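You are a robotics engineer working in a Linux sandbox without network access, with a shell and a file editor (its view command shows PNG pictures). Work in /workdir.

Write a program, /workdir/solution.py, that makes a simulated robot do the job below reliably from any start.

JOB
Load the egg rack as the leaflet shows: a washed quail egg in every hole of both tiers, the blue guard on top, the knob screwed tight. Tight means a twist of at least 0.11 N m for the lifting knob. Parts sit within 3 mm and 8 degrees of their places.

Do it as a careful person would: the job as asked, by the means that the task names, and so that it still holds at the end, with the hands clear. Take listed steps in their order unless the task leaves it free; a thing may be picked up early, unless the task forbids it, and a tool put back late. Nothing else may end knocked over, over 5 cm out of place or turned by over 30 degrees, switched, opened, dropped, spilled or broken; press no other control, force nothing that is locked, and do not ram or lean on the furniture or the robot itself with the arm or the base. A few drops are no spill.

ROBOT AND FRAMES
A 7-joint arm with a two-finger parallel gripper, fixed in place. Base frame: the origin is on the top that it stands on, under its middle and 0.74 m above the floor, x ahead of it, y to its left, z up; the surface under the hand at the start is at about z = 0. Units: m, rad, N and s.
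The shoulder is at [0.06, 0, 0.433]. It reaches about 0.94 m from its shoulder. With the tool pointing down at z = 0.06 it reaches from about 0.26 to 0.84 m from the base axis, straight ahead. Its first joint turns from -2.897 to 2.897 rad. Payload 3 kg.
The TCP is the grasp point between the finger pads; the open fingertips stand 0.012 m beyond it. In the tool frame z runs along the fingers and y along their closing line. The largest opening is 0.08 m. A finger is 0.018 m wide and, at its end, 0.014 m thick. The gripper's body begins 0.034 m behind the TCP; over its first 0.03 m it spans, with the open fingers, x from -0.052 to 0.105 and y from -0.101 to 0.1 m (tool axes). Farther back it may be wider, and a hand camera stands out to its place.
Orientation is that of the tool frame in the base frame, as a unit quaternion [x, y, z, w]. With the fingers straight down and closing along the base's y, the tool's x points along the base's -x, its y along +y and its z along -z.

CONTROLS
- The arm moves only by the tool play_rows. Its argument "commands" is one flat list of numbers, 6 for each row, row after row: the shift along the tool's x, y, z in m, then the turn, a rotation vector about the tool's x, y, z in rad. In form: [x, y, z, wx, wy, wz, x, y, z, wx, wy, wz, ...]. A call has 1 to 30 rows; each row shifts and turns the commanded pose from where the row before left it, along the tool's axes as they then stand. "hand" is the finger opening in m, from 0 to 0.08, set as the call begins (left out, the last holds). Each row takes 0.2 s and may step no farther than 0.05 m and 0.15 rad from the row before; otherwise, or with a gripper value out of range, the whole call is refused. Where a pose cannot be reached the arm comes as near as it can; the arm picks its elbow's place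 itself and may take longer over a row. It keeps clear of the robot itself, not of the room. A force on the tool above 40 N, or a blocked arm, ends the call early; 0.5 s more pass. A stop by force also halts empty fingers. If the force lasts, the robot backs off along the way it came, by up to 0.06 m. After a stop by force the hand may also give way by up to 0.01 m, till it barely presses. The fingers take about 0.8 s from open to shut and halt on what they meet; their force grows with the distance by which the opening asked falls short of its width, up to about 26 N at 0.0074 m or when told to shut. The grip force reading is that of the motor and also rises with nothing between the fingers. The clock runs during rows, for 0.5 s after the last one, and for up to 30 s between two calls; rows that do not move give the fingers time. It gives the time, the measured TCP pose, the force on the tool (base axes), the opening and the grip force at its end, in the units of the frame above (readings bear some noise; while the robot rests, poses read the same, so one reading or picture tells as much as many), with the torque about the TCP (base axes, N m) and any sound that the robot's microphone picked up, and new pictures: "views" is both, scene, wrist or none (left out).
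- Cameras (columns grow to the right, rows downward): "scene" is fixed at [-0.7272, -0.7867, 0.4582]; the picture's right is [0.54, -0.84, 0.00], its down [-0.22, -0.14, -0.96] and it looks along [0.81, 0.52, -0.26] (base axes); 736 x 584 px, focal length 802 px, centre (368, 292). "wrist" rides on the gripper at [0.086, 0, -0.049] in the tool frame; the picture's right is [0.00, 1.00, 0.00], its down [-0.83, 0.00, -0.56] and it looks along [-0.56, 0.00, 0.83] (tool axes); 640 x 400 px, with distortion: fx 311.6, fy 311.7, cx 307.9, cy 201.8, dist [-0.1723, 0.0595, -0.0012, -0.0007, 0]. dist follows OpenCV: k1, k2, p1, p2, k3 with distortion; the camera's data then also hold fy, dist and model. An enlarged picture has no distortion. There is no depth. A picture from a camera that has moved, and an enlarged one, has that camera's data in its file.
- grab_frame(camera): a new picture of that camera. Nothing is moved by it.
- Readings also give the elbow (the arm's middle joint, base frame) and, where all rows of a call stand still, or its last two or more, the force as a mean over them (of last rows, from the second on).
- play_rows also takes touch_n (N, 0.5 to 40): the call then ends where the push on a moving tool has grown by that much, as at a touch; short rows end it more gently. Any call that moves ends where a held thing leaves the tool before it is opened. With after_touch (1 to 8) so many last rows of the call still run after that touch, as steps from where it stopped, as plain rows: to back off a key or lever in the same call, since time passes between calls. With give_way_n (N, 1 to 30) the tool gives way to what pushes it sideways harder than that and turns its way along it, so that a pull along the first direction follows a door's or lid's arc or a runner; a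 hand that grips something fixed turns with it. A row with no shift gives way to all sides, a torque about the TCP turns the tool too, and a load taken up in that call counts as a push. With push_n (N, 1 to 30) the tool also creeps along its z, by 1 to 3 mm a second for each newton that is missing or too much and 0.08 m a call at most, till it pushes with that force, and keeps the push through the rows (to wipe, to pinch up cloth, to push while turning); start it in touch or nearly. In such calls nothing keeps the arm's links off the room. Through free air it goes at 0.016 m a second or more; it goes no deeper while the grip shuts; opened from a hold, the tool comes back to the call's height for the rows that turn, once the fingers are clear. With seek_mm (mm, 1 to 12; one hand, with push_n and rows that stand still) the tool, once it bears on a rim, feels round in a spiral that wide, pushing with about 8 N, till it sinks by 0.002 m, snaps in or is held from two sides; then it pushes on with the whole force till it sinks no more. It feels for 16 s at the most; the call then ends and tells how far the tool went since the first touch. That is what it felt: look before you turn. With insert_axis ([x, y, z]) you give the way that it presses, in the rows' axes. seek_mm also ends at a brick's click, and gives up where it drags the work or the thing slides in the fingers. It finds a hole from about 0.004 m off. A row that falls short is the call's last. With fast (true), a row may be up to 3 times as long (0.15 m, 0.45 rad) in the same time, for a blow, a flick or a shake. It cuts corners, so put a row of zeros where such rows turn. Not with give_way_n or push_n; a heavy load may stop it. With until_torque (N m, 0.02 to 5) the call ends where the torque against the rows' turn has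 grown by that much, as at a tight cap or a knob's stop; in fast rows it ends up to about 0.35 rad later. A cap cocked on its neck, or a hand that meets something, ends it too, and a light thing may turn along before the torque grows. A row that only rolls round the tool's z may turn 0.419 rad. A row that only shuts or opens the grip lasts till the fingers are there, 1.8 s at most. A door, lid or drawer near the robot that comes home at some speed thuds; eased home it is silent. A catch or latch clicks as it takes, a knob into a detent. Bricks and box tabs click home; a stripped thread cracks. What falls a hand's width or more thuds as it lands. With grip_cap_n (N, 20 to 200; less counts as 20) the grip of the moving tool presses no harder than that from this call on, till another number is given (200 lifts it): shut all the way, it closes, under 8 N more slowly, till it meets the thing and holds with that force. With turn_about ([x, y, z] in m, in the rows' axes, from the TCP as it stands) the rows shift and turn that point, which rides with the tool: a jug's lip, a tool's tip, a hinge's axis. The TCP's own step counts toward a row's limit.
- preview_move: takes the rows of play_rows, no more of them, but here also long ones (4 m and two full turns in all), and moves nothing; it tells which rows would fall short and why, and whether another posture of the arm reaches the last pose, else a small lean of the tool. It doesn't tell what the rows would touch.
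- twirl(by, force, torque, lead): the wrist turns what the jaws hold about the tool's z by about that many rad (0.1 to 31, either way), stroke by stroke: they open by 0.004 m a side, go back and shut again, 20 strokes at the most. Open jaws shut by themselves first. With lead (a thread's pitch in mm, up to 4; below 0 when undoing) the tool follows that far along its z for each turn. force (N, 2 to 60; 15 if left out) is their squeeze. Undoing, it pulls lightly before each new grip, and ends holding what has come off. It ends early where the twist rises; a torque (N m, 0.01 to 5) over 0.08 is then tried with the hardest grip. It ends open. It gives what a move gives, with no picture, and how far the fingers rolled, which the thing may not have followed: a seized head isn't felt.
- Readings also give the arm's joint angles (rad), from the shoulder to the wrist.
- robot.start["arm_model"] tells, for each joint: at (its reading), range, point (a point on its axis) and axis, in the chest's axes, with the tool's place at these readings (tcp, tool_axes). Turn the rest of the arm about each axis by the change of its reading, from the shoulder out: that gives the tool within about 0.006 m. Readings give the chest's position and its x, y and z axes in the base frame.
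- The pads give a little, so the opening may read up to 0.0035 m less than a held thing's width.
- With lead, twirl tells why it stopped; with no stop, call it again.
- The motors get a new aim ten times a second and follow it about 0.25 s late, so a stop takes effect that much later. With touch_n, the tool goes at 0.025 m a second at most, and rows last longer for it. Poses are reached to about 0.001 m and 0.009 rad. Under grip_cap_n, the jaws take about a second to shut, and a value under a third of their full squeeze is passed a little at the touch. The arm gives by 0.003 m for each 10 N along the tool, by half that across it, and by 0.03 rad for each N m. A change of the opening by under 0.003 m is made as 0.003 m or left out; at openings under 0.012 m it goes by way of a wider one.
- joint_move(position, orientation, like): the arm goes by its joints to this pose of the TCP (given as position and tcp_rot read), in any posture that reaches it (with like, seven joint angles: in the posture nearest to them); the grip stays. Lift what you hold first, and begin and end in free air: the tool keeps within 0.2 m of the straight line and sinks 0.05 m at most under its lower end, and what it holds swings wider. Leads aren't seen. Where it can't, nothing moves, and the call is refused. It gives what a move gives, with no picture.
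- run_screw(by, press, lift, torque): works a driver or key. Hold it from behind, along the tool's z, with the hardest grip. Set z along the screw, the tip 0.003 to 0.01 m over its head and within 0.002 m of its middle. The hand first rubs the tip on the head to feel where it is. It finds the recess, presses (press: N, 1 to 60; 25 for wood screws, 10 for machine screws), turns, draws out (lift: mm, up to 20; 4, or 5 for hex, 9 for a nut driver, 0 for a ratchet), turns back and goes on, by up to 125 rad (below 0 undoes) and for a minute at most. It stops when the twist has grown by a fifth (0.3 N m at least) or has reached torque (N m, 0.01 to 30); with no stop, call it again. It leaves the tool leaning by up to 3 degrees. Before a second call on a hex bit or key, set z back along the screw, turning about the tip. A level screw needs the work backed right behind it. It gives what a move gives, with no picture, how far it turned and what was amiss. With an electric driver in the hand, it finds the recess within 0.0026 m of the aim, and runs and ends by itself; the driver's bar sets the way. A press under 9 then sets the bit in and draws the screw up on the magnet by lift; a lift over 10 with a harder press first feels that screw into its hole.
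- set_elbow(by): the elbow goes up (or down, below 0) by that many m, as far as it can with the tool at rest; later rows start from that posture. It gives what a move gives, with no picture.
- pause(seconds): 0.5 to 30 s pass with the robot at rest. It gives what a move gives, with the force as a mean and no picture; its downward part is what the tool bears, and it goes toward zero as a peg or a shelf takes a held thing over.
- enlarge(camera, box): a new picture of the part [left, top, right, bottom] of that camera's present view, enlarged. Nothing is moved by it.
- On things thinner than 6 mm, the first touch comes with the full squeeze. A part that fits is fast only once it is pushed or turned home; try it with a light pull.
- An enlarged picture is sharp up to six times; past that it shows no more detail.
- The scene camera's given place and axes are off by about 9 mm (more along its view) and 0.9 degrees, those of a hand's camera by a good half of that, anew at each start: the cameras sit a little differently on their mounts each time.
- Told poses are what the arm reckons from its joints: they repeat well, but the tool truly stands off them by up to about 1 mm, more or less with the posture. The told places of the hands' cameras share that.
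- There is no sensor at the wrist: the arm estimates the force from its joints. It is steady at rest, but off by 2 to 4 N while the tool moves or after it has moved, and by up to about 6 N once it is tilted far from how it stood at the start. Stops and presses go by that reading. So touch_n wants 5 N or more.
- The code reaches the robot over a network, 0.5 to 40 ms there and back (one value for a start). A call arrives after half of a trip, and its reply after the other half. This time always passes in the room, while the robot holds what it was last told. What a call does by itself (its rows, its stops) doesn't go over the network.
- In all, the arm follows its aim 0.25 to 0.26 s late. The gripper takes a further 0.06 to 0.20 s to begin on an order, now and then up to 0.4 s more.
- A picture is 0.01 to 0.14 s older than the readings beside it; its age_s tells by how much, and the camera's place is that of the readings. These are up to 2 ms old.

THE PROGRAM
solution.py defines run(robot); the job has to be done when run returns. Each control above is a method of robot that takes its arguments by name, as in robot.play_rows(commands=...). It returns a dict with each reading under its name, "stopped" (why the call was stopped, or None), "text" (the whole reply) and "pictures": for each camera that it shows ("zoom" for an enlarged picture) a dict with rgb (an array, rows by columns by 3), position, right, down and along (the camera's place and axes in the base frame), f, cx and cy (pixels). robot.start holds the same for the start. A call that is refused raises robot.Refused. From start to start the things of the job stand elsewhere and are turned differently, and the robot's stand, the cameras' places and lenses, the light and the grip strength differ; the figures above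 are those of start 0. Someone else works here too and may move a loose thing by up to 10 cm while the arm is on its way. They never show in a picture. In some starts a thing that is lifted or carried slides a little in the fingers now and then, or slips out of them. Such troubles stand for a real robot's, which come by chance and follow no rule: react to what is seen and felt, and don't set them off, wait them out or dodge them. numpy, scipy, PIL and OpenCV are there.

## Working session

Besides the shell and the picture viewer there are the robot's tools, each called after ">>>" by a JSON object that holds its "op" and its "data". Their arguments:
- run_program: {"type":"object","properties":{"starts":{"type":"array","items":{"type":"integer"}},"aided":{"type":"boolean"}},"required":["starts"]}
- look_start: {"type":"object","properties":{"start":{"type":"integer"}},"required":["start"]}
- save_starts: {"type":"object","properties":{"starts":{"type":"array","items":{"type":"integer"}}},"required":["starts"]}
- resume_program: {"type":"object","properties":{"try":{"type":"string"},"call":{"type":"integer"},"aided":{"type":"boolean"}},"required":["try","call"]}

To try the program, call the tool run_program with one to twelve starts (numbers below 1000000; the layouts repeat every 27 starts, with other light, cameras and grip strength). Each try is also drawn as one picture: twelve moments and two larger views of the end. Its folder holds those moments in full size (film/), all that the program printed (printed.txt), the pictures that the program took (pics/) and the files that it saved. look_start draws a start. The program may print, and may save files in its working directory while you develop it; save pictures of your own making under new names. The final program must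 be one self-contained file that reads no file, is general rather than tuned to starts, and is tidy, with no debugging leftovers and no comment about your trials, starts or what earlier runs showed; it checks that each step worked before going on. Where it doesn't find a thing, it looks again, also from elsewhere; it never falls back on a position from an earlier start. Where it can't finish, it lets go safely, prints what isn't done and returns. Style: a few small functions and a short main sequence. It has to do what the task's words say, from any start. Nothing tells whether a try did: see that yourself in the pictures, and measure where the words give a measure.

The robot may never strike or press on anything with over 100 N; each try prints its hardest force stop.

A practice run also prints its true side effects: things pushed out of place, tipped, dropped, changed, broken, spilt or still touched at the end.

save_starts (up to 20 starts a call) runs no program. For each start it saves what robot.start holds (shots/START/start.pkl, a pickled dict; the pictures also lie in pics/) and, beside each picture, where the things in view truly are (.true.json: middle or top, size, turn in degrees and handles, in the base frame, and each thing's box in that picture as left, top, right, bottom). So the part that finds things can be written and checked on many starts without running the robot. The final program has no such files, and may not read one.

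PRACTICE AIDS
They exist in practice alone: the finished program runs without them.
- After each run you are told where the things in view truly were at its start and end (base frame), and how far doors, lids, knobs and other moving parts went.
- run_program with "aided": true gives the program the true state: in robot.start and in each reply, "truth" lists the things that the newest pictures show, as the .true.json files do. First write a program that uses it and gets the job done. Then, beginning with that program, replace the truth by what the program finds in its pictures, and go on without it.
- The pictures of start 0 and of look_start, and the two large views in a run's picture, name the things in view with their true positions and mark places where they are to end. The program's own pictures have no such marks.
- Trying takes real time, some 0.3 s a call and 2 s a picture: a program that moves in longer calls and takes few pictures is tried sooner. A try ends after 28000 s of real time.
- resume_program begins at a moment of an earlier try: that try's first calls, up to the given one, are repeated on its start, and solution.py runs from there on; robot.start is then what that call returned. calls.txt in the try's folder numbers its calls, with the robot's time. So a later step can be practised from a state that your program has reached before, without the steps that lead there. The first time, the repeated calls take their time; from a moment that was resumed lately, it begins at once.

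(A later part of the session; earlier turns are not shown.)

```bash
cd /workdir && wc -l src/* && cat src/f_job.py
```

```text
   84 src/a_head.py
  250 src/b_shapes.py
  265 src/c_vision.py
  252 src/d_arm.py
  265 src/e_cell.py
  406 src/f_job.py
   45 src/z_debug.py
 1567 total
# ---------------------------------------------------------------- handling

KNOB_TORQUE = 0.19          # N m
THREAD_LENGTH = 0.0053      # the knob meets its thread this far above its seat
ATTEMPTS = 10


def grasp_on(shape, turn, lean, offset=0.0):
    """The tool's pose for gripping a part, in the part's frame."""
    tool = attitude(turn, lean)
    pads = polar(offset, turn, shape.tips + 0.009 * (np.cos(lean) + abs(np.sin(lean))))
    return shifted(tool, pads - apply(tool, PAD))


def raised_for(part, grasp):
    """How far the hand has to stay above its grasp of a leaning part, lest a fingertip touch what that rests on."""
    tips = np.array(list(product(*finger_boxes(part.shape.opening)[0].T)))
    lowest = apply(part.pose @ grasp, np.vstack([tips, tips * [1, -1, 1]]))[:, 2].min()
    return max(0.0, part.shape.underside(part.pose) + (0.0098 if part.shape is EGG else 0.0025) - lowest)


def overturn(shape, grip):
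    """By how much the hand falls short of holding a toppled part upright, when it leans as far as it may."""
    lean = np.arctan2(grip[0, 2], -grip[2, 2])
    return np.clip(lean, -20 * DEG, 45 * DEG) - lean if shape.tilts else 0.0


def awkward(part):
    """Whether the part in the hand has to be taken anew before it can go on."""
    if part.shape is KNOB:
        return part.pose[2, 2] > -np.cos(7 * DEG) or abs(part.pose[0, 3]) > 0.003
    return abs(overturn(part.shape, part.pose)) > 10 * DEG


def backed(tool, distance):
    return tool @ frame((0, 0, -distance))


def picking_way(part, grasp):
    """In along the fingers, up, and out from under the arm's plate."""
    tool = shifted(part.pose @ grasp, raised_for(part, grasp) * UP)
    away = np.r_[part.pose[:2, 3] - np.clip(part.pose[:2, 3], *STAND), 0]
    gap = np.linalg.norm(away) + 1e-9
    out = away / gap * max(0, np.linalg.norm(part.shape.bulk[:, :2], axis=1).max() + 0.03 - gap)
    return [backed(tool, 0.08), backed(tool, 0.02), tool,
            shifted(tool, 0.04 * UP), shifted(tool, 0.04 * UP + out), shifted(tool, 0.08 * UP + out)]


def rate_picking(bench, part, grasps):
    costs, postures = bench.planner(part.shape.opening, part).rate([picking_way(part, grasp) for grasp in grasps])
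    return costs + [150 * raised_for(part, grasp) for grasp in grasps], postures


def placing_way(shape, place, grip):
    """Down from over the post, and back along the fingers."""
    seat = place @ inv(grip)
    above = shifted(seat, ((0.135 if shape is EGG else STUD_TOP + 0.025) - place[2, 3]) * UP)
    if shape is not EGG and tilt_of(seat) < 20 * DEG:       # the palm stops short of the stud
        seat[2, 3] = max(seat[2, 3], STUD_TOP - 0.029)
    return [above, (above + seat) / 2, seat, backed(seat, 0.015), backed(seat, 0.045)] + [above] * (shape is EGG)


def places_for(bench, shape, slot):
    """The poses in which a part may go into a slot of the rack."""
    turns = bench.post_yaw + np.arange(6) * SIXTH if shape.period else YAWS
    return [frame(apply(bench.rack.pose, slot), turn * UP) for turn in turns]


def rate_placing(bench, shape, slot, grip, without=None):
    ways = [placing_way(shape, place, grip) for place in places_for(bench, shape, slot)]
    return bench.planner(shape.width + 0.006, without).rate(ways)


def choose_grasp(bench, parts, slot, leans):
    """The part, and the way to take it, that is clearest both where it lies and at the rack."""
    best, shape = (np.inf,), parts[0].shape
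    turns = np.arange(12) * 30 * DEG if shape.period else YAWS[::2 if shape is EGG else 1]
    for lean, offset in product(np.array(leans) * DEG, [0] if shape is EGG else [0, 0.004, -0.004]):
        dislike = (2 * abs(lean - leans[0] * DEG) + 150 * abs(offset)) * (10 if shape is KNOB else 1)
        if dislike > best[0]:
            continue
        grasps = [grasp_on(shape, turn, lean, offset) for turn in turns]
        placing = [rate_placing(bench, shape, slot, inv(grasp), parts[0])[0].min() + dislike + extra
                   for grasp, extra in zip(grasps[:2 if shape.period else 1], (0, 0.3))]
        for part in (part for part in parts if min(placing) < best[0]):
            costs, postures = rate_picking(bench, part, grasps)
            costs += np.resize(placing, len(turns))
            k = costs.argmin()
            if costs[k] < best[0]:
                best = (costs[k], part, grasps[k], postures[k])
                more = (min(placing), part.pose, 'yaw', turns[k] / DEG, 'lean', lean / DEG, postures[k], 'offset', offset * 1000) #DBG
    log('grasp', shape.name, *([best[0], *more] if len(best) > 1 else ['none'])) #DBG
    if len(best) == 1:
        raise Lost("there is no clear way to take the " + shape.name)
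    return best[1:]


def choose_rescue(bench, part):
    """The way to take a toppled part from which the hand can turn it most nearly upright."""
    waist = apply(part.pose, (part.shape.height - 0.008) * UP)
    yaws = np.arctan2(-part.pose[0, 1], part.pose[1, 1]) + YAWS[::18 if tilt_of(part.pose) > 1 else 2]
    tools = [attitude(yaw, lean * DEG) for yaw in yaws for lean in range(-20, 40, 5)]
    grasps = [inv(part.pose) @ shifted(tool, waist - apply(tool, PAD)) for tool in tools]
    costs, postures = rate_picking(bench, part, grasps)
    k = np.argmin(costs + [10 * abs(overturn(part.shape, inv(grasp))) for grasp in grasps])
    log('rescue', part.shape.name, costs[k], tools[k], overturn(part.shape, inv(grasps[k])) / DEG, postures[k]) #DBG
    if not np.isfinite(costs[k]):
        raise Lost("there is no clear way to take the toppled " + part.shape.name)
    return part, grasps[k], postures[k]


def pick(bench, parts, slot, leans):
    arm, shape, toppled = bench.arm, parts[0].shape, parts[0].pose[2, 2] < 0.5
    part, grasp, posture = choose_rescue(bench, parts[0]) if toppled else choose_grasp(bench, parts, slot, leans)
    bench.travel(posture)
    axis = part.pose[:3, 2]
    if bench.sight(part) > 0.02:
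        raise Lost("the " + shape.name + " is not where it was")
    if axis @ part.pose[:3, 2] < 0.9:
        raise Trouble("the " + shape.name + " lies another way than was thought")
    way = picking_way(part, grasp)
    log('  raised', raised_for(part, grasp) * 1000) if raised_for(part, grasp) else 0 #DBG
    if not arm.reaches(way):
        raise Trouble("the " + shape.name + " is out of reach")
    bench.check(arm.move(backed(way[2], 0.055), backed(way[2], 0.03), step=0.015, hand=shape.opening))
    if arm.move(way[2], step=0.005, touch_n=10):
        arm.move(way[1], way[0], step=0.015)
        raise Lost("something is in the way of the fingers")
    log('  at grasp', (arm.pose[:3, 3] - way[2][:3, 3]) * 1000, arm.force) #DBG
    grip = inv(arm.pose) @ part.pose
    grip[1, 3] -= apply(grip, shape.height / 2 * UP)[1]
    arm.grip(0.0, grip_cap_n=20 if shape is EGG else 200)
    log('  gripped', arm.opening * 1000, arm.force) #DBG
    if abs(arm.opening - shape.width + 0.001) > 0.003:
        arm.grip(max(shape.opening, arm.opening + 0.006))
        arm.move(way[1], way[0], step=0.015)
        raise Lost("the fingers missed the " + shape.name)
    if part in bench.loose:
        bench.loose.remove(part)
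        bench.taken_from = part.pose
    bench.held = Thing(shape, grip, part.skin)
    bench.check(arm.move(*way[3:], step=0.015))


def bring(bench, slot):
    """Carry the held part over its slot, and measure it and the rack there. Gives its place."""
    arm, shape = bench.arm, bench.held.shape
    costs, postures = rate_placing(bench, shape, slot, bench.held.pose)
    k = costs.argmin()
    log('place', costs[k], postures[k]) #DBG
    if not np.isfinite(costs[k]):
        raise Trouble("there is no clear way to put the " + shape.name + " on")
    if shape is TIER:
        above = arm.forward(postures[k][None])[0][0]
        bench.face(apply(bench.rack.pose, 0.12 * UP), (0.17, 0.2, 0.24), [shifted(above, -above[:3, 3])])
    else:
        bench.travel(postures[k])
    if bench.sight(bench.rack) > 0.004:
        bench.measure_rack()
        raise Trouble("the rack is not where it was")
    if shape is TIER:
        bench.travel(postures[k])
    bench.measure_held()
    if awkward(bench.held):
        raise Trouble("the " + shape.name + " has slid in the fingers")
    return places_for(bench, shape, slot)[k]


def lower(bench, place):
    """Set the held part down in its place. Where it can be pressed home, it has to be felt to bear."""
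    arm, shape = bench.arm, bench.held.shape
    above, _, seat, *_ = placing_way(shape, place, bench.held.pose)
    home = place @ inv(bench.held.pose)
    near = shifted(home, (0.008 if shape is EGG else STUD_TOP + 0.008 - place[2, 3]) * UP)
    bench.check(arm.move(above, step=0.01) or arm.move(near, step=0.015))
    press = 0.0005 if shape is EGG or seat[2, 3] > home[2, 3] + 0.001 else 0.0045
    seat = shifted(seat, THREAD_LENGTH * UP * (shape is KNOB))
    for _ in range(1 if shape is EGG else 2):
        arm.move(shifted(seat, -press * UP), step=0.004, touch_n=8)
        log('  lowered', shape.name, (arm.pose[:3, 3] - seat[:3, 3]) * 1000, arm.force) #DBG
        if shape is KNOB and arm.pose[2, 3] > seat[2, 3] + 0.003:
            arm.note(bench.robot.play_rows(commands=[0.0] * 30, push_n=8, seek_mm=2))
        if -0.003 < arm.pose[2, 3] - seat[2, 3] < (0.0015 if shape is EGG and bench.attempt < 2 else 0.003):
            return
    bench.picture() #DBG
    arm.move(shifted(arm.pose, (above[2, 3] - arm.pose[2, 3]) * UP), step=0.008)
    raise Trouble("the " + shape.name + " does not come to rest in its place")


def screw(bench):
    """Turn the knob down its thread till it is tight."""
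    arm, rolled = bench.arm, 0.0
    for _ in range(6):
        reply = arm.note(bench.robot.twirl(by=31, torque=KNOB_TORQUE, lead=1.0))
        rolled += reply["fingers rolled"]
        log('  twirl', arm.pose, rolled, reply['stopped']) #DBG
        if "torque asked for" in (reply["stopped"] or ""):
            break
        if "nothing" in (reply["stopped"] or ""):
            raise Lost("the knob has left the fingers")
    else:
        raise Trouble("the knob does not get tight")
    if rolled < 25:
        arm.note(bench.robot.twirl(by=-31, lead=-1.0))
        arm.move(shifted(arm.pose, 0.04 * UP), step=0.005)
        raise Trouble("the knob binds before it is down")
    bench.rack.pose[:2, 3] = arm.pose[:2, 3]        # the rack goes along with the knob a little


def let_go(bench, place):
    arm, part = bench.arm, bench.held
    way = placing_way(part.shape, place, inv(arm.pose) @ place)
    arm.grip(part.shape.opening)
    bench.held = None
    bench.mount_part(Thing(part.shape, place, part.skin))
    bench.check(arm.move(way[3], step=0.005) or arm.move(*way[4:]))


def confirm(bench, part):
    """Check that a part sits in its place, and give its pose. One that doesn't is wanted again."""
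    pose = bench.inspect(part)
    if pose is None:
        with suppress(Trouble):
            bench.measure_rack()
        pose = bench.inspect(part)
    if pose is None:
        bench.unmount(part)
        raise Lost("can't see the " + part.shape.name + " in its place")
    return pose


def take_out(bench, egg, pose, leans):
    """Lift an egg out of its hole again."""
    bench.unmount(egg)
    try:
        pick(bench, [Thing(EGG, pose, egg.skin)], egg.pose[:3, 3], leans)
    finally:
        if not bench.held:
            bench.mount_part(Thing(EGG, bench.rack.pose @ egg.pose, egg.skin))


def set_down(bench):
    """Stand an egg back where it came from, and another held part on a free spot of the tray."""
    arm, part, tray = bench.arm, bench.held, bench.scenery[0]
    spots = [bench.taken_from[:3, 3]]
    if part.shape is not EGG:
        radius = np.linalg.norm(part.shape.bulk[:, :2], axis=1).max()
        others = np.vstack([thing.bulk() for thing in [tray, *bench.loose]])
        grid = apply(tray.pose, [(x, y, TRAY_TOP) for x, y in product(np.arange(-0.08, 0.09, 0.02), repeat=2)])
        room = ball_gaps(grid[:, None], radius, others)
        handy = np.minimum(room, 0.04) - 0.1 * abs(np.linalg.norm(grid[:, :2] - SHOULDER, axis=1) - 0.4)
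        spots = [grid[k] for k in np.argsort(-handy) if room[k] > 0.005][:6] or spots
    tip = inv(part.pose) @ frame(turn=(0, overturn(part.shape, part.pose), 0)) @ part.pose
    places = [Thing(part.shape, part.shape.resting(spot, frame(turn=yaw * UP) @ tip))
              for spot in spots for yaw in YAWS[::2]]
    costs, postures = rate_picking(bench, places, [inv(part.pose)])
    k = costs.argmin()
    if not np.isfinite(costs[k]):
        raise Trouble("there is no clear way to set the " + part.shape.name + " down")
    way = picking_way(places[k], inv(part.pose))
    bench.travel(postures[k])
    bench.check(arm.move(*ways[k][1:3], step=0.015))
XXX
def room_for_rack(bench):
    """A shift that takes the rack farther from the arm, without coming near the other things."""
    here = bench.rack.pose[:3, 3]
    others = [thing.bulk()[:, :3] for thing in [*bench.loose, bench.scenery[2]]]
    others += [apply(thing.pose, thing.shape.outline(None)[:, 0]) for thing in bench.scenery[:2]]
    shifts = np.vstack([np.zeros(3), *polar(np.array([[0.015], [0.025], [0.035]]), YAWS)])
    room = cdist((here + shifts)[:, :2], np.vstack(others)[:, :2]).min(1)
    reach = np.linalg.norm((here + shifts)[:, :2] - SHOULDER, axis=1)
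    merit = np.minimum(reach, 0.325) - 0.2 * np.linalg.norm(shifts, axis=1)
    return shifts[np.argmax(merit * (room >= min(0.08, room[0])))] * (reach[0] < 0.305)


def make_room(bench):
    """Stand the rack a little farther out, if it is too near for the arm to work over it."""
    bench.measure_rack()
    arm, rack, shift = bench.arm, bench.rack, room_for_rack(bench)
    if not shift.any():
        return
    goal = shifted(rack.pose, shift)
    grasps = [rack.pose @ grasp_on(rack.shape, turn * SIXTH, 45 * DEG) for turn in range(6)]
    ways = [[backed(grasp, 0.08), grasp, shifted(grasp, 0.005 * UP), shifted(grasp, 0.005 * UP + shift),
             shifted(grasp, shift), backed(shifted(grasp, shift), 0.05)] for grasp in grasps]
    costs, postures = bench.planner(0.035, without=rack).rate(ways)
    way = ways[costs.argmin()]
    log('room', rack.pose, shift * 1000, costs.min(), postures[costs.argmin()]) #DBG
    if not np.isfinite(costs.min()):
        raise Trouble("there is no clear way to take the rack")
    bench.travel(postures[costs.argmin()])
    if bench.sight(rack) > 0.003:
        raise Trouble("the rack is not where it was")
    stopped = arm.move(backed(way[1], 0.03), step=0.015, hand=0.035) or arm.move(way[1], step=0.005, touch_n=10)
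    if not stopped:
        arm.grip(0.0, grip_cap_n=200)
        log('  gripped', arm.opening * 1000, arm.force) #DBG
        if abs(arm.opening - rack.shape.width) < 0.003 and not arm.move(*way[2:4], step=0.005):
            arm.move(way[4], step=0.002)
            rack.pose = goal
        arm.grip(0.035)
    bench.check(arm.move(backed(arm.pose, 0.08), step=0.015))
    bench.measure_rack()
    if apart(rack.pose, goal) > 0.012:
        raise Trouble("the rack has not come along")


def fetch(bench, shape, slot, leans):
    """Have a part of this shape in the hand, in a grip that will do."""
    if bench.held and bench.attempt in (3, 6):
        set_down(bench)
    if not bench.held:
        if not bench.stocked:
            bench.take_stock()
        pick(bench, [part for part in bench.loose if part.shape is shape], slot, leans)
    if shape is KNOB and (tilt_of(bench.held.pose) > 0.1 or abs(bench.held.pose[0, 3]) > 0.003):
        set_down(bench)
        pick(bench, bench.loose[-1:], slot, (0,))


def put_on(bench, shape, slot, leans):
    """Bring a part to its slot of the rack. The hand leans by one of these angles (degrees), at best the first."""
    if not bench.in_slot(slot):
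        fetch(bench, shape, slot, leans)
        place = bring(bench, slot)
        lower(bench, place)
        if shape is KNOB:
            screw(bench)
            place = frame(apply(bench.rack.pose, slot))
        let_go(bench, place)
    return confirm(bench, bench.in_slot(slot))


def stand_egg(bench, slot, leans, limit):
    """Have an egg in a hole, askew by no more than the limit (degrees); later attempts allow a little more."""
    if bench.in_slot(slot):
        bench.look_down(apply(bench.rack.pose, slot[2] * UP))
    pose = put_on(bench, EGG, slot, leans)
    if tilt_of(pose) > (limit + 0.5 * bench.attempt) * DEG:
        take_out(bench, bench.in_slot(slot), pose, leans)
        raise Trouble("the egg stood askew")


def recover(bench, trouble):
    """Note what a trouble means: a part may have left the fingers, or not be where it was."""
    arm = bench.arm
    arm.rest()
    bench.picture() #DBG
    dropped = bench.held and abs(arm.opening - bench.held.shape.width + 0.001) > 0.006
    if dropped:
        bench.held = None
    if dropped or isinstance(trouble, Lost):
        bench.stocked = False
    if not bench.held and arm.opening < 0.03:
        arm.grip(0.035)


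def persist(bench, step, *arguments):
    """Do a step, and try again where it doesn't work."""
    for bench.attempt in range(ATTEMPTS):
        try:
            return step(bench, *arguments)
        except (Trouble, bench.robot.Refused) as trouble:
            log('TROUBLE', str(trouble)) #DBG
            recover(bench, trouble)
            reason = str(trouble)
    raise Trouble(reason)


def fill_tier(bench, level, leans):
    """Stand an egg in each hole, the nearest first. A second round rights any that has been shaken askew."""
    outward = np.arctan2(*(bench.rack.pose[:2, 3] - SHOULDER)[::-1])
    holes = round((outward - yaw_of(bench.rack.pose)) / SIXTH) + np.array([3, 4, 2, 5, 1, 0])
    for limit, slot in product((3.5, 4.5), polar(HOLE_CIRCLE, holes * SIXTH, level + EGG_IN_TIER)):
        persist(bench, stand_egg, slot, leans, limit)


def stand_back(bench):
    """Put down what the hand still holds, and take the hand out of the way."""
    if bench.held:
        set_down(bench)
    if bench.rack:
        bench.overview(bench.rack.pose[:3, 3])


def run(robot):
    bench = Bench(robot)
    try:
        persist(bench, Bench.get_bearings)
        persist(bench, Bench.take_stock)
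        persist(bench, make_room)
        persist(bench, put_on, TIER, LOWER_SEAT * UP, (45, 0))
        fill_tier(bench, LOWER_SEAT, (10, 20, 30, 45))
        persist(bench, put_on, SPACER, SPACER_SEAT * UP, (45, 15, 0))
        persist(bench, put_on, TIER, UPPER_SEAT * UP, (45, 0))
        fill_tier(bench, UPPER_SEAT, (0, 10, 20, 30, 45))
        persist(bench, put_on, GUARD, GUARD_SEAT * UP, (0,))
        persist(bench, put_on, KNOB, KNOB_SEAT * UP, (0, 40))
        print("The rack is loaded and its knob is tight.")
    except Trouble as trouble:
        missing = Counter(shape.name for shape in bench.wanted)
        print(f"Not finished: {trouble}. Still to go on:", ", ".join(f"{n} x {name}" for name, n in missing.items()))
    try:
        persist(bench, stand_back)
    except Trouble as trouble:
        print(f"The hand is not clear: {trouble}.")
```

```bash
cd /workdir && cat src/a_head.py src/b_shapes.py
```

```text
"""Load the egg rack: tier, six eggs, spacer, tier, six eggs, guard, knob.

Lengths are in m, angles in rad, poses are 4x4 matrices. A thing's frame lies in
the middle of its underside, with z up.
"""
from collections import Counter
from contextlib import suppress
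from copy import copy
from dataclasses import dataclass
from itertools import chain, islice, product
from typing import Callable

import cv2
import numpy as np
from scipy.optimize import least_squares
from scipy.spatial.distance import cdist
from scipy.spatial.transform import Rotation

DEG = np.pi / 180
SIXTH = 60 * DEG
UP = np.array([0.0, 0.0, 1.0])
YAWS = np.arange(36) * 10 * DEG
inv = np.linalg.inv


class Trouble(Exception):
    """A step did not work."""


class Lost(Trouble):
    """A part is not where it was thought to be."""


# ---------------------------------------------------------------- geometry

def frame(position=(0, 0, 0), turn=(0, 0, 0)):
    pose = np.eye(4)
    pose[:3, :3] = Rotation.from_rotvec(turn).as_matrix()
    pose[:3, 3] = position
    return pose


def upright(xy, z, yaw=0.0):
    return frame((xy[0], xy[1], z), (0, 0, yaw))


def shifted(pose, shift):
    return frame(shift) @ pose


def nudged(pose, step):
    """The pose shifted by step[:3] and turned about its origin by step[3:], in base axes."""
    return frame(pose[:3, 3] + step[:3], step[3:]) @ frame(-pose[:3, 3]) @ pose


def apply(pose, points):
    return np.asarray(points) @ pose[:3, :3].T + pose[:3, 3]


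def unit(vector):
    return vector / (np.linalg.norm(vector) + 1e-12)


def yaw_of(pose):
    return np.arctan2(pose[1, 0], pose[0, 0])


def tilt_of(pose):
    return np.arccos(min(1.0, abs(pose[2, 2])))


def apart(a, b):
    """The distance between two poses, as seen from above."""
    return np.linalg.norm(a[:2, 3] - b[:2, 3])


def polar(radius, angle, z=0.0):
    return np.stack(np.broadcast_arrays(radius * np.cos(angle), radius * np.sin(angle), z), -1)


def wrapped(angle, period=2 * np.pi):
    return (angle + period / 2) % period - period / 2


# ---------------------------------------------------------------- the things
# An outline is an array of short strokes, (n, 2, 3), as seen from the point `eye`.

DISCS = {"tier": (0.066, 0.0105), "guard": (0.058, 0.006)}      # radius of the disc and of its holes
HOLE_CIRCLE = 0.046
HEX_CORNER, HEX_TOP, TAPER_TOP, STUD_RADIUS, STUD_TOP = 0.0058, 0.113, 0.119, 0.0029, 0.134
EGG_RADII, EGG_TAPER = np.array([0.0132, 0.0132, 0.0164]), 0.14        # it stands on its pointed end
EGG_MIDDLE = 0.017 * UP
TRAY_SIZE, BOARD_SIZE = np.array([(0.282, 0.308), (0.179, 0.220)])
TRAY_TOP, BOARD_TOP, EGG_ON_BOARD = 0.010, 0.022, 0.013
EGG_IN_TIER = -0.0050                   # an egg's lower end, from its tier's underside
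LOWER_SEAT, SPACER_SEAT, UPPER_SEAT, GUARD_SEAT, KNOB_SEAT = 0.024, 0.057, 0.073, 0.106, 0.122


def line(a, b, count=8):
    along = (np.arange(count)[:, None] + [0.5, 0.51]) / count
    return a + along[..., None] * np.subtract(b, a)


def polygon(corners, count=8):
    return np.vstack([line(a, b, count) for a, b in zip(corners, np.roll(corners, -1, 0))])


def circle(radius, z, count, eye=None, side=0, middle=(0, 0, 0)):
    """A level circle; side 1 keeps the half nearest to the eye, -1 the farther half."""
    ring = polar(radius, np.linspace(0, 2 * np.pi, count, False)[:, None] + [0, 0.01], z)
    if eye is not None:
        ring = ring[side * np.sum(ring[:, 0, :2] * (eye - middle - ring[:, 0])[:, :2], 1) >= 0]
    return ring + middle


def flanks(radius, low, high, eye):
    """The two sides of an upright cylinder, where the eye is far enough off its axis."""
    off = radius / np.hypot(*eye[:2])
    if off > 0.4:
        return np.zeros((0, 2, 3))
    angles = np.arctan2(eye[1], eye[0]) + np.arccos(off) * np.array([-1, 1])
    return np.vstack([line(polar(radius, a, low), polar(radius, a, high), 10) for a in angles])


def disc_outline(name, height):
    radius, hole = DISCS[name]

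    def outline(eye):
        corners = np.arange(6) * SIXTH
        return np.vstack([circle(radius, 0.003, 96, eye, -1), polygon(polar(0.0061, corners, height), 4)]
                         + [circle(hole, 0.003, 24, eye, 1, m) for m in polar(HOLE_CIRCLE, corners)])
    return outline


def lathed(rings):
    """Points on the rings (radius, z) of a turned part."""
    radii, heights = np.transpose(rings)[..., None]
    return polar(radii, YAWS, heights).reshape(-1, 3)


def silhouette(pieces, eye):
    """The outline of a part that is made of convex pieces, each given by points on it."""
    across = np.linalg.svd(eye[None])[2][1:]

    def flat(points):
        return ((points - eye) @ across.T / ((eye - points) @ eye)[:, None]).astype(np.float32)

    hulls = [piece[cv2.convexHull(flat(piece), returnPoints=False).ravel()] for piece in pieces]
    strokes = []
    for hull in hulls:
        loop = np.vstack([hull, hull[:1]])
        run = np.r_[0, np.cumsum(np.linalg.norm(np.diff(flat(loop), axis=0), axis=1))]
        marks = (np.arange(56)[:, None] + [0, 0.1]) * run[-1] / 56
        ends = np.stack([np.interp(marks, run, values) for values in loop.T], -1)
        others = [flat(other) for other in hulls if other is not hull]
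        strokes.append(ends[[all(cv2.pointPolygonTest(other, point, False) < 0 for other in others)
                             for point in flat(ends[:, 0]).tolist()]])
    return np.vstack(strokes)


SPACER_PIECES = [lathed([(0.011, 0), (0.0115, 0.0005), (0.0115, 0.0155), (0.011, 0.016)])]
KNOB_PIECES = [lathed([(0.0103, 0), (0.011, 0.0007), (0.011, 0.015)]),
               lathed([(0.014, 0.014), (0.017, 0.017), (0.017, 0.027), (0.014, 0.030)])]


def turned_outline(pieces, radius, z):
    """A silhouette, and the near half of a circle on the part's top where the eye sees that."""
    return lambda eye: np.vstack([silhouette(pieces, eye), circle(radius, z, 24 * int(eye[2] > z + 0.02), eye, 1)])


def on_shell(directions):
    """The points of an egg's shell that go with these points of a unit ball, from the egg's middle."""
    return directions * EGG_RADII * (1 + EGG_TAPER * directions[..., 2:] * [1, 1, 0])


def egg_outline(eye):
    ray = (eye - EGG_MIDDLE) / EGG_RADII
    distance = np.linalg.norm(ray)
    across = np.linalg.svd(ray[None])[2][1:]
    return on_shell(circle(np.sqrt(1 - distance ** -2), 0, 64)[..., :2] @ across + ray / distance ** 2) + EGG_MIDDLE


def post_outline(eye, low):
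    """The stud, and the hexagonal post down to the height `low`."""
    strokes = [circle(0.002, STUD_TOP, 12), flanks(STUD_RADIUS, 0.123, 0.132, eye)]
    for corner in np.arange(6) * SIXTH if low < HEX_TOP else ():
        facing = polar(1, corner + SIXTH * np.array([-0.5, 0.5])) @ eye > HEX_CORNER
        shoulder = polar(HEX_CORNER, corner, HEX_TOP)
        if facing.any():
            strokes += [line(polar(HEX_CORNER, corner, low), shoulder, 12),
                        line(shoulder, polar(STUD_RADIUS, corner, TAPER_TOP), 4)]
        if facing[1]:
            strokes.append(line(shoulder, polar(HEX_CORNER, corner + SIXTH, HEX_TOP), 5))
    return np.vstack(strokes)


def rack_shape(parts):
    """The rack with these parts on it, whose poses are given in its own frame."""
    discs = [part for part in parts if part.shape in (TIER, GUARD)]
    level = discs[-1].pose[2, 3] if discs else 0.0
    eggs = [part.pose for part in parts if part.shape is EGG and part.pose[2, 3] > level - 0.01]
    bare = max([0.05] + [part.pose[2, 3] + part.shape.height + 0.002 for part in parts if part.shape is not EGG])

    def outline(eye):
        if discs:
            radius, hole = DISCS[discs[-1].shape.name]
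            strokes = [circle(radius, level + 0.003, 96, eye, -1)]
            strokes += [circle(hole, level + 0.003, 24, eye, 1, m) for m in polar(HOLE_CIRCLE, np.arange(6) * SIXTH)
                        if eye is not None and not any(np.linalg.norm(egg[:2, 3] - m[:2]) < 0.01 for egg in eggs)]
        else:
            strokes = [circle(0.0695, 0.011, 72, eye, -1), circle(0.0118, 0.0235, 16, eye, -1)]
        if eye is not None:
            strokes += [apply(egg, egg_outline(apply(inv(egg), eye))[::3]) for egg in eggs]
            strokes += [post_outline(eye, bare)] if bare < STUD_TOP else []
        return np.vstack(strokes)

    bulk = [column(0.0075, 0.02, 0.112), column(0.005, 0.117, 0.132)] + [part.bulk() for part in parts]
    return Shape("rack", outline, np.vstack(bulk), rest=0.0, period=SIXTH, width=0.011, tips=0.042)


def tray_shape(name, size, top, rim):
    """A flat tray or board with a rim along its +x side."""
    x, y = size / 2
    strokes = np.vstack([line((-x, side, top), (x - 0.008, side, top), 30) for side in (-y, y)]
                        + [line((edge, -y, z), (edge, y, z), 30) for edge, z in ((-x, top), (x, rim))])
    bulk = balls(line((x - 0.003, -y, rim - 0.004), (x - 0.003, y, rim - 0.004), 60)[:, 0], 0.0045)
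    return Shape(name, lambda eye: strokes, bulk, rest=0.0, period=2 * np.pi)


def on_leaflet(across, up):
    """A point of the leaflet, which leans back along +x."""
    return np.stack(np.broadcast_arrays(up * 0.5, across, up * 0.866), -1)


def leaflet_outline(eye):
    strokes = [line(on_leaflet(-0.21, s), on_leaflet(0.21, s), 40) for s in (0.001, 0.091, 0.297)]
    if eye is not None:
        strokes += [line(on_leaflet(y, 0), on_leaflet(y, 0.297), 20) for y in (-0.21, 0.21)]
    return np.vstack(strokes)


def pads_outline(eye):
    """The tip, the outer side and the back of each dark pad of the wide open hand, in the tool frame."""
    pad = np.vstack([line((0.0091, 0.041, 0.0096), (0.0091, 0.048, 0.0096), 8),
                     line((0.0091, 0.0492, -0.0045), (0.0091, 0.0492, 0.0085), 12),
                     line((0.0071, 0.048, -0.0056), (-0.0069, 0.048, -0.0056), 10)])
    return np.vstack([pad, pad * [1, -1, 1]])


def column(radius, low, high, xy=(0, 0)):
    """Balls (x, y, z, radius) that fill an upright cylinder."""
    heights = np.linspace(low, high, int((high - low) / radius) + 2)
    return np.array([(*xy, z, radius) for z in heights])


def balls(points, radius):
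    points = np.reshape(points, (-1, 3))
    return np.c_[points, np.full(len(points), radius)]


def disc_bulk(radius, height):
    return np.vstack([column(0.011, 0.008, height - 0.008),
                      balls(polar(radius - 0.002, np.arange(24) * 15 * DEG, 0.0015), 0.002),
                      balls(polar(radius * np.array([[0.4], [0.7]]), np.arange(12) * 30 * DEG, -0.001), 0.0)])


@dataclass(eq=False)
class Shape:
    name: str
    outline: Callable
    bulk: np.ndarray            # balls that the hand has to keep clear of
    rest: float = TRAY_TOP      # the height of its underside where it is kept
    period: float = 0.0         # it looks the same after this turn; 0 if it is round
    height: float = 0.0
    width: float = 0.022        # where it is gripped
    tips: float = 0.0           # how far above its underside the fingertips end
    blot: tuple = ()            # if found by colour: weights of log R, G, B; radius, height, least contrast
    pieces: tuple = ()          # if it may topple: its convex pieces,
    tilts: tuple = ()           # and the tilts (degrees) in which it comes to rest

    @property
    def opening(self):
        return self.width + (0.006 if self is EGG else 0.012)

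    def underside(self, pose):
        return min((apply(pose, piece)[:, 2].min() for piece in self.pieces), default=pose[2, 3])

    def resting(self, spot, turn):
        """Its pose when it is turned like this and rests with its middle over the spot."""
        pose = shifted(turn, -apply(turn, self.height / 2 * UP))
        return shifted(pose, spot - self.underside(pose) * UP)


TIER = Shape("tier", disc_outline("tier", 0.033), disc_bulk(0.066, 0.033), period=SIXTH, height=0.033, tips=0.018)
GUARD = Shape("guard", disc_outline("guard", 0.016), disc_bulk(0.058, 0.016), period=SIXTH, height=0.016, tips=0.005)
SPACER = Shape("spacer", turned_outline(SPACER_PIECES, 0.0062, 0.0147), column(0.012, 0.007, 0.009),
               height=0.016, width=0.023, tips=0.003, blot=((1, -1, 0), 0.011, 0.010, 0.2),
               pieces=SPACER_PIECES, tilts=(0, 90))
KNOB = Shape("knob", turned_outline(KNOB_PIECES, 0.014, 0.030), column(0.018, 0.015, 0.018),
             height=0.030, width=0.034, tips=0.014, blot=((-0.5, -0.5, 0), 0.017, 0.021, 0.35),
             pieces=KNOB_PIECES, tilts=(0, 70.5, 90, 180))
EGG = Shape("egg", egg_outline, np.array([(0, 0, 0.0195, 0.0137), (0, 0, 0.011, 0.011)]),
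            rest=EGG_ON_BOARD, height=0.034, width=0.027, tips=0.0108, blot=((1, -1, 0), 0.0135, 0.019, 0.1))
TRAY = tray_shape("tray", TRAY_SIZE, TRAY_TOP, 0.030)
BOARD = tray_shape("egg board", BOARD_SIZE, BOARD_TOP, 0.032)
LEAFLET = Shape("leaflet", leaflet_outline,
                balls(on_leaflet(*np.meshgrid(np.linspace(-0.21, 0.21, 15), np.linspace(0, 0.3, 11))), 0.025),
                rest=0.0, period=2 * np.pi)
PADS = Shape("pads", pads_outline, None, period=np.pi)
WALL = Shape("wall", None, balls((20.15, 0, 0.3), 20.0))        # behind the leaflet, as one huge ball


@dataclass(eq=False)
class Thing:
    shape: Shape
    pose: np.ndarray
    skin: tuple = ()            # an egg's speckles

    def middle(self):
        return apply(self.pose, self.shape.height / 2 * UP)

    def bulk(self):
        return np.c_[apply(self.pose, self.shape.bulk[:, :3]), self.shape.bulk[:, 3]]


def finger_boxes(opening):
    """Boxes (lower corner, upper corner) round the two fingers, in the tool frame."""
    near = opening / 2
    boxes = [((-0.009, near, -0.009), (0.009, near + 0.014, 0.012)),
             ((-0.010, near + 0.006, -0.016), (0.010, near + 0.020, -0.009)),
             ((-0.011, near + 0.010, -0.036), (0.011, near + 0.027, -0.016))]
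    return np.sort([np.multiply(box, (1, side, 1)) for box in boxes for side in (1, -1)], axis=1)
```

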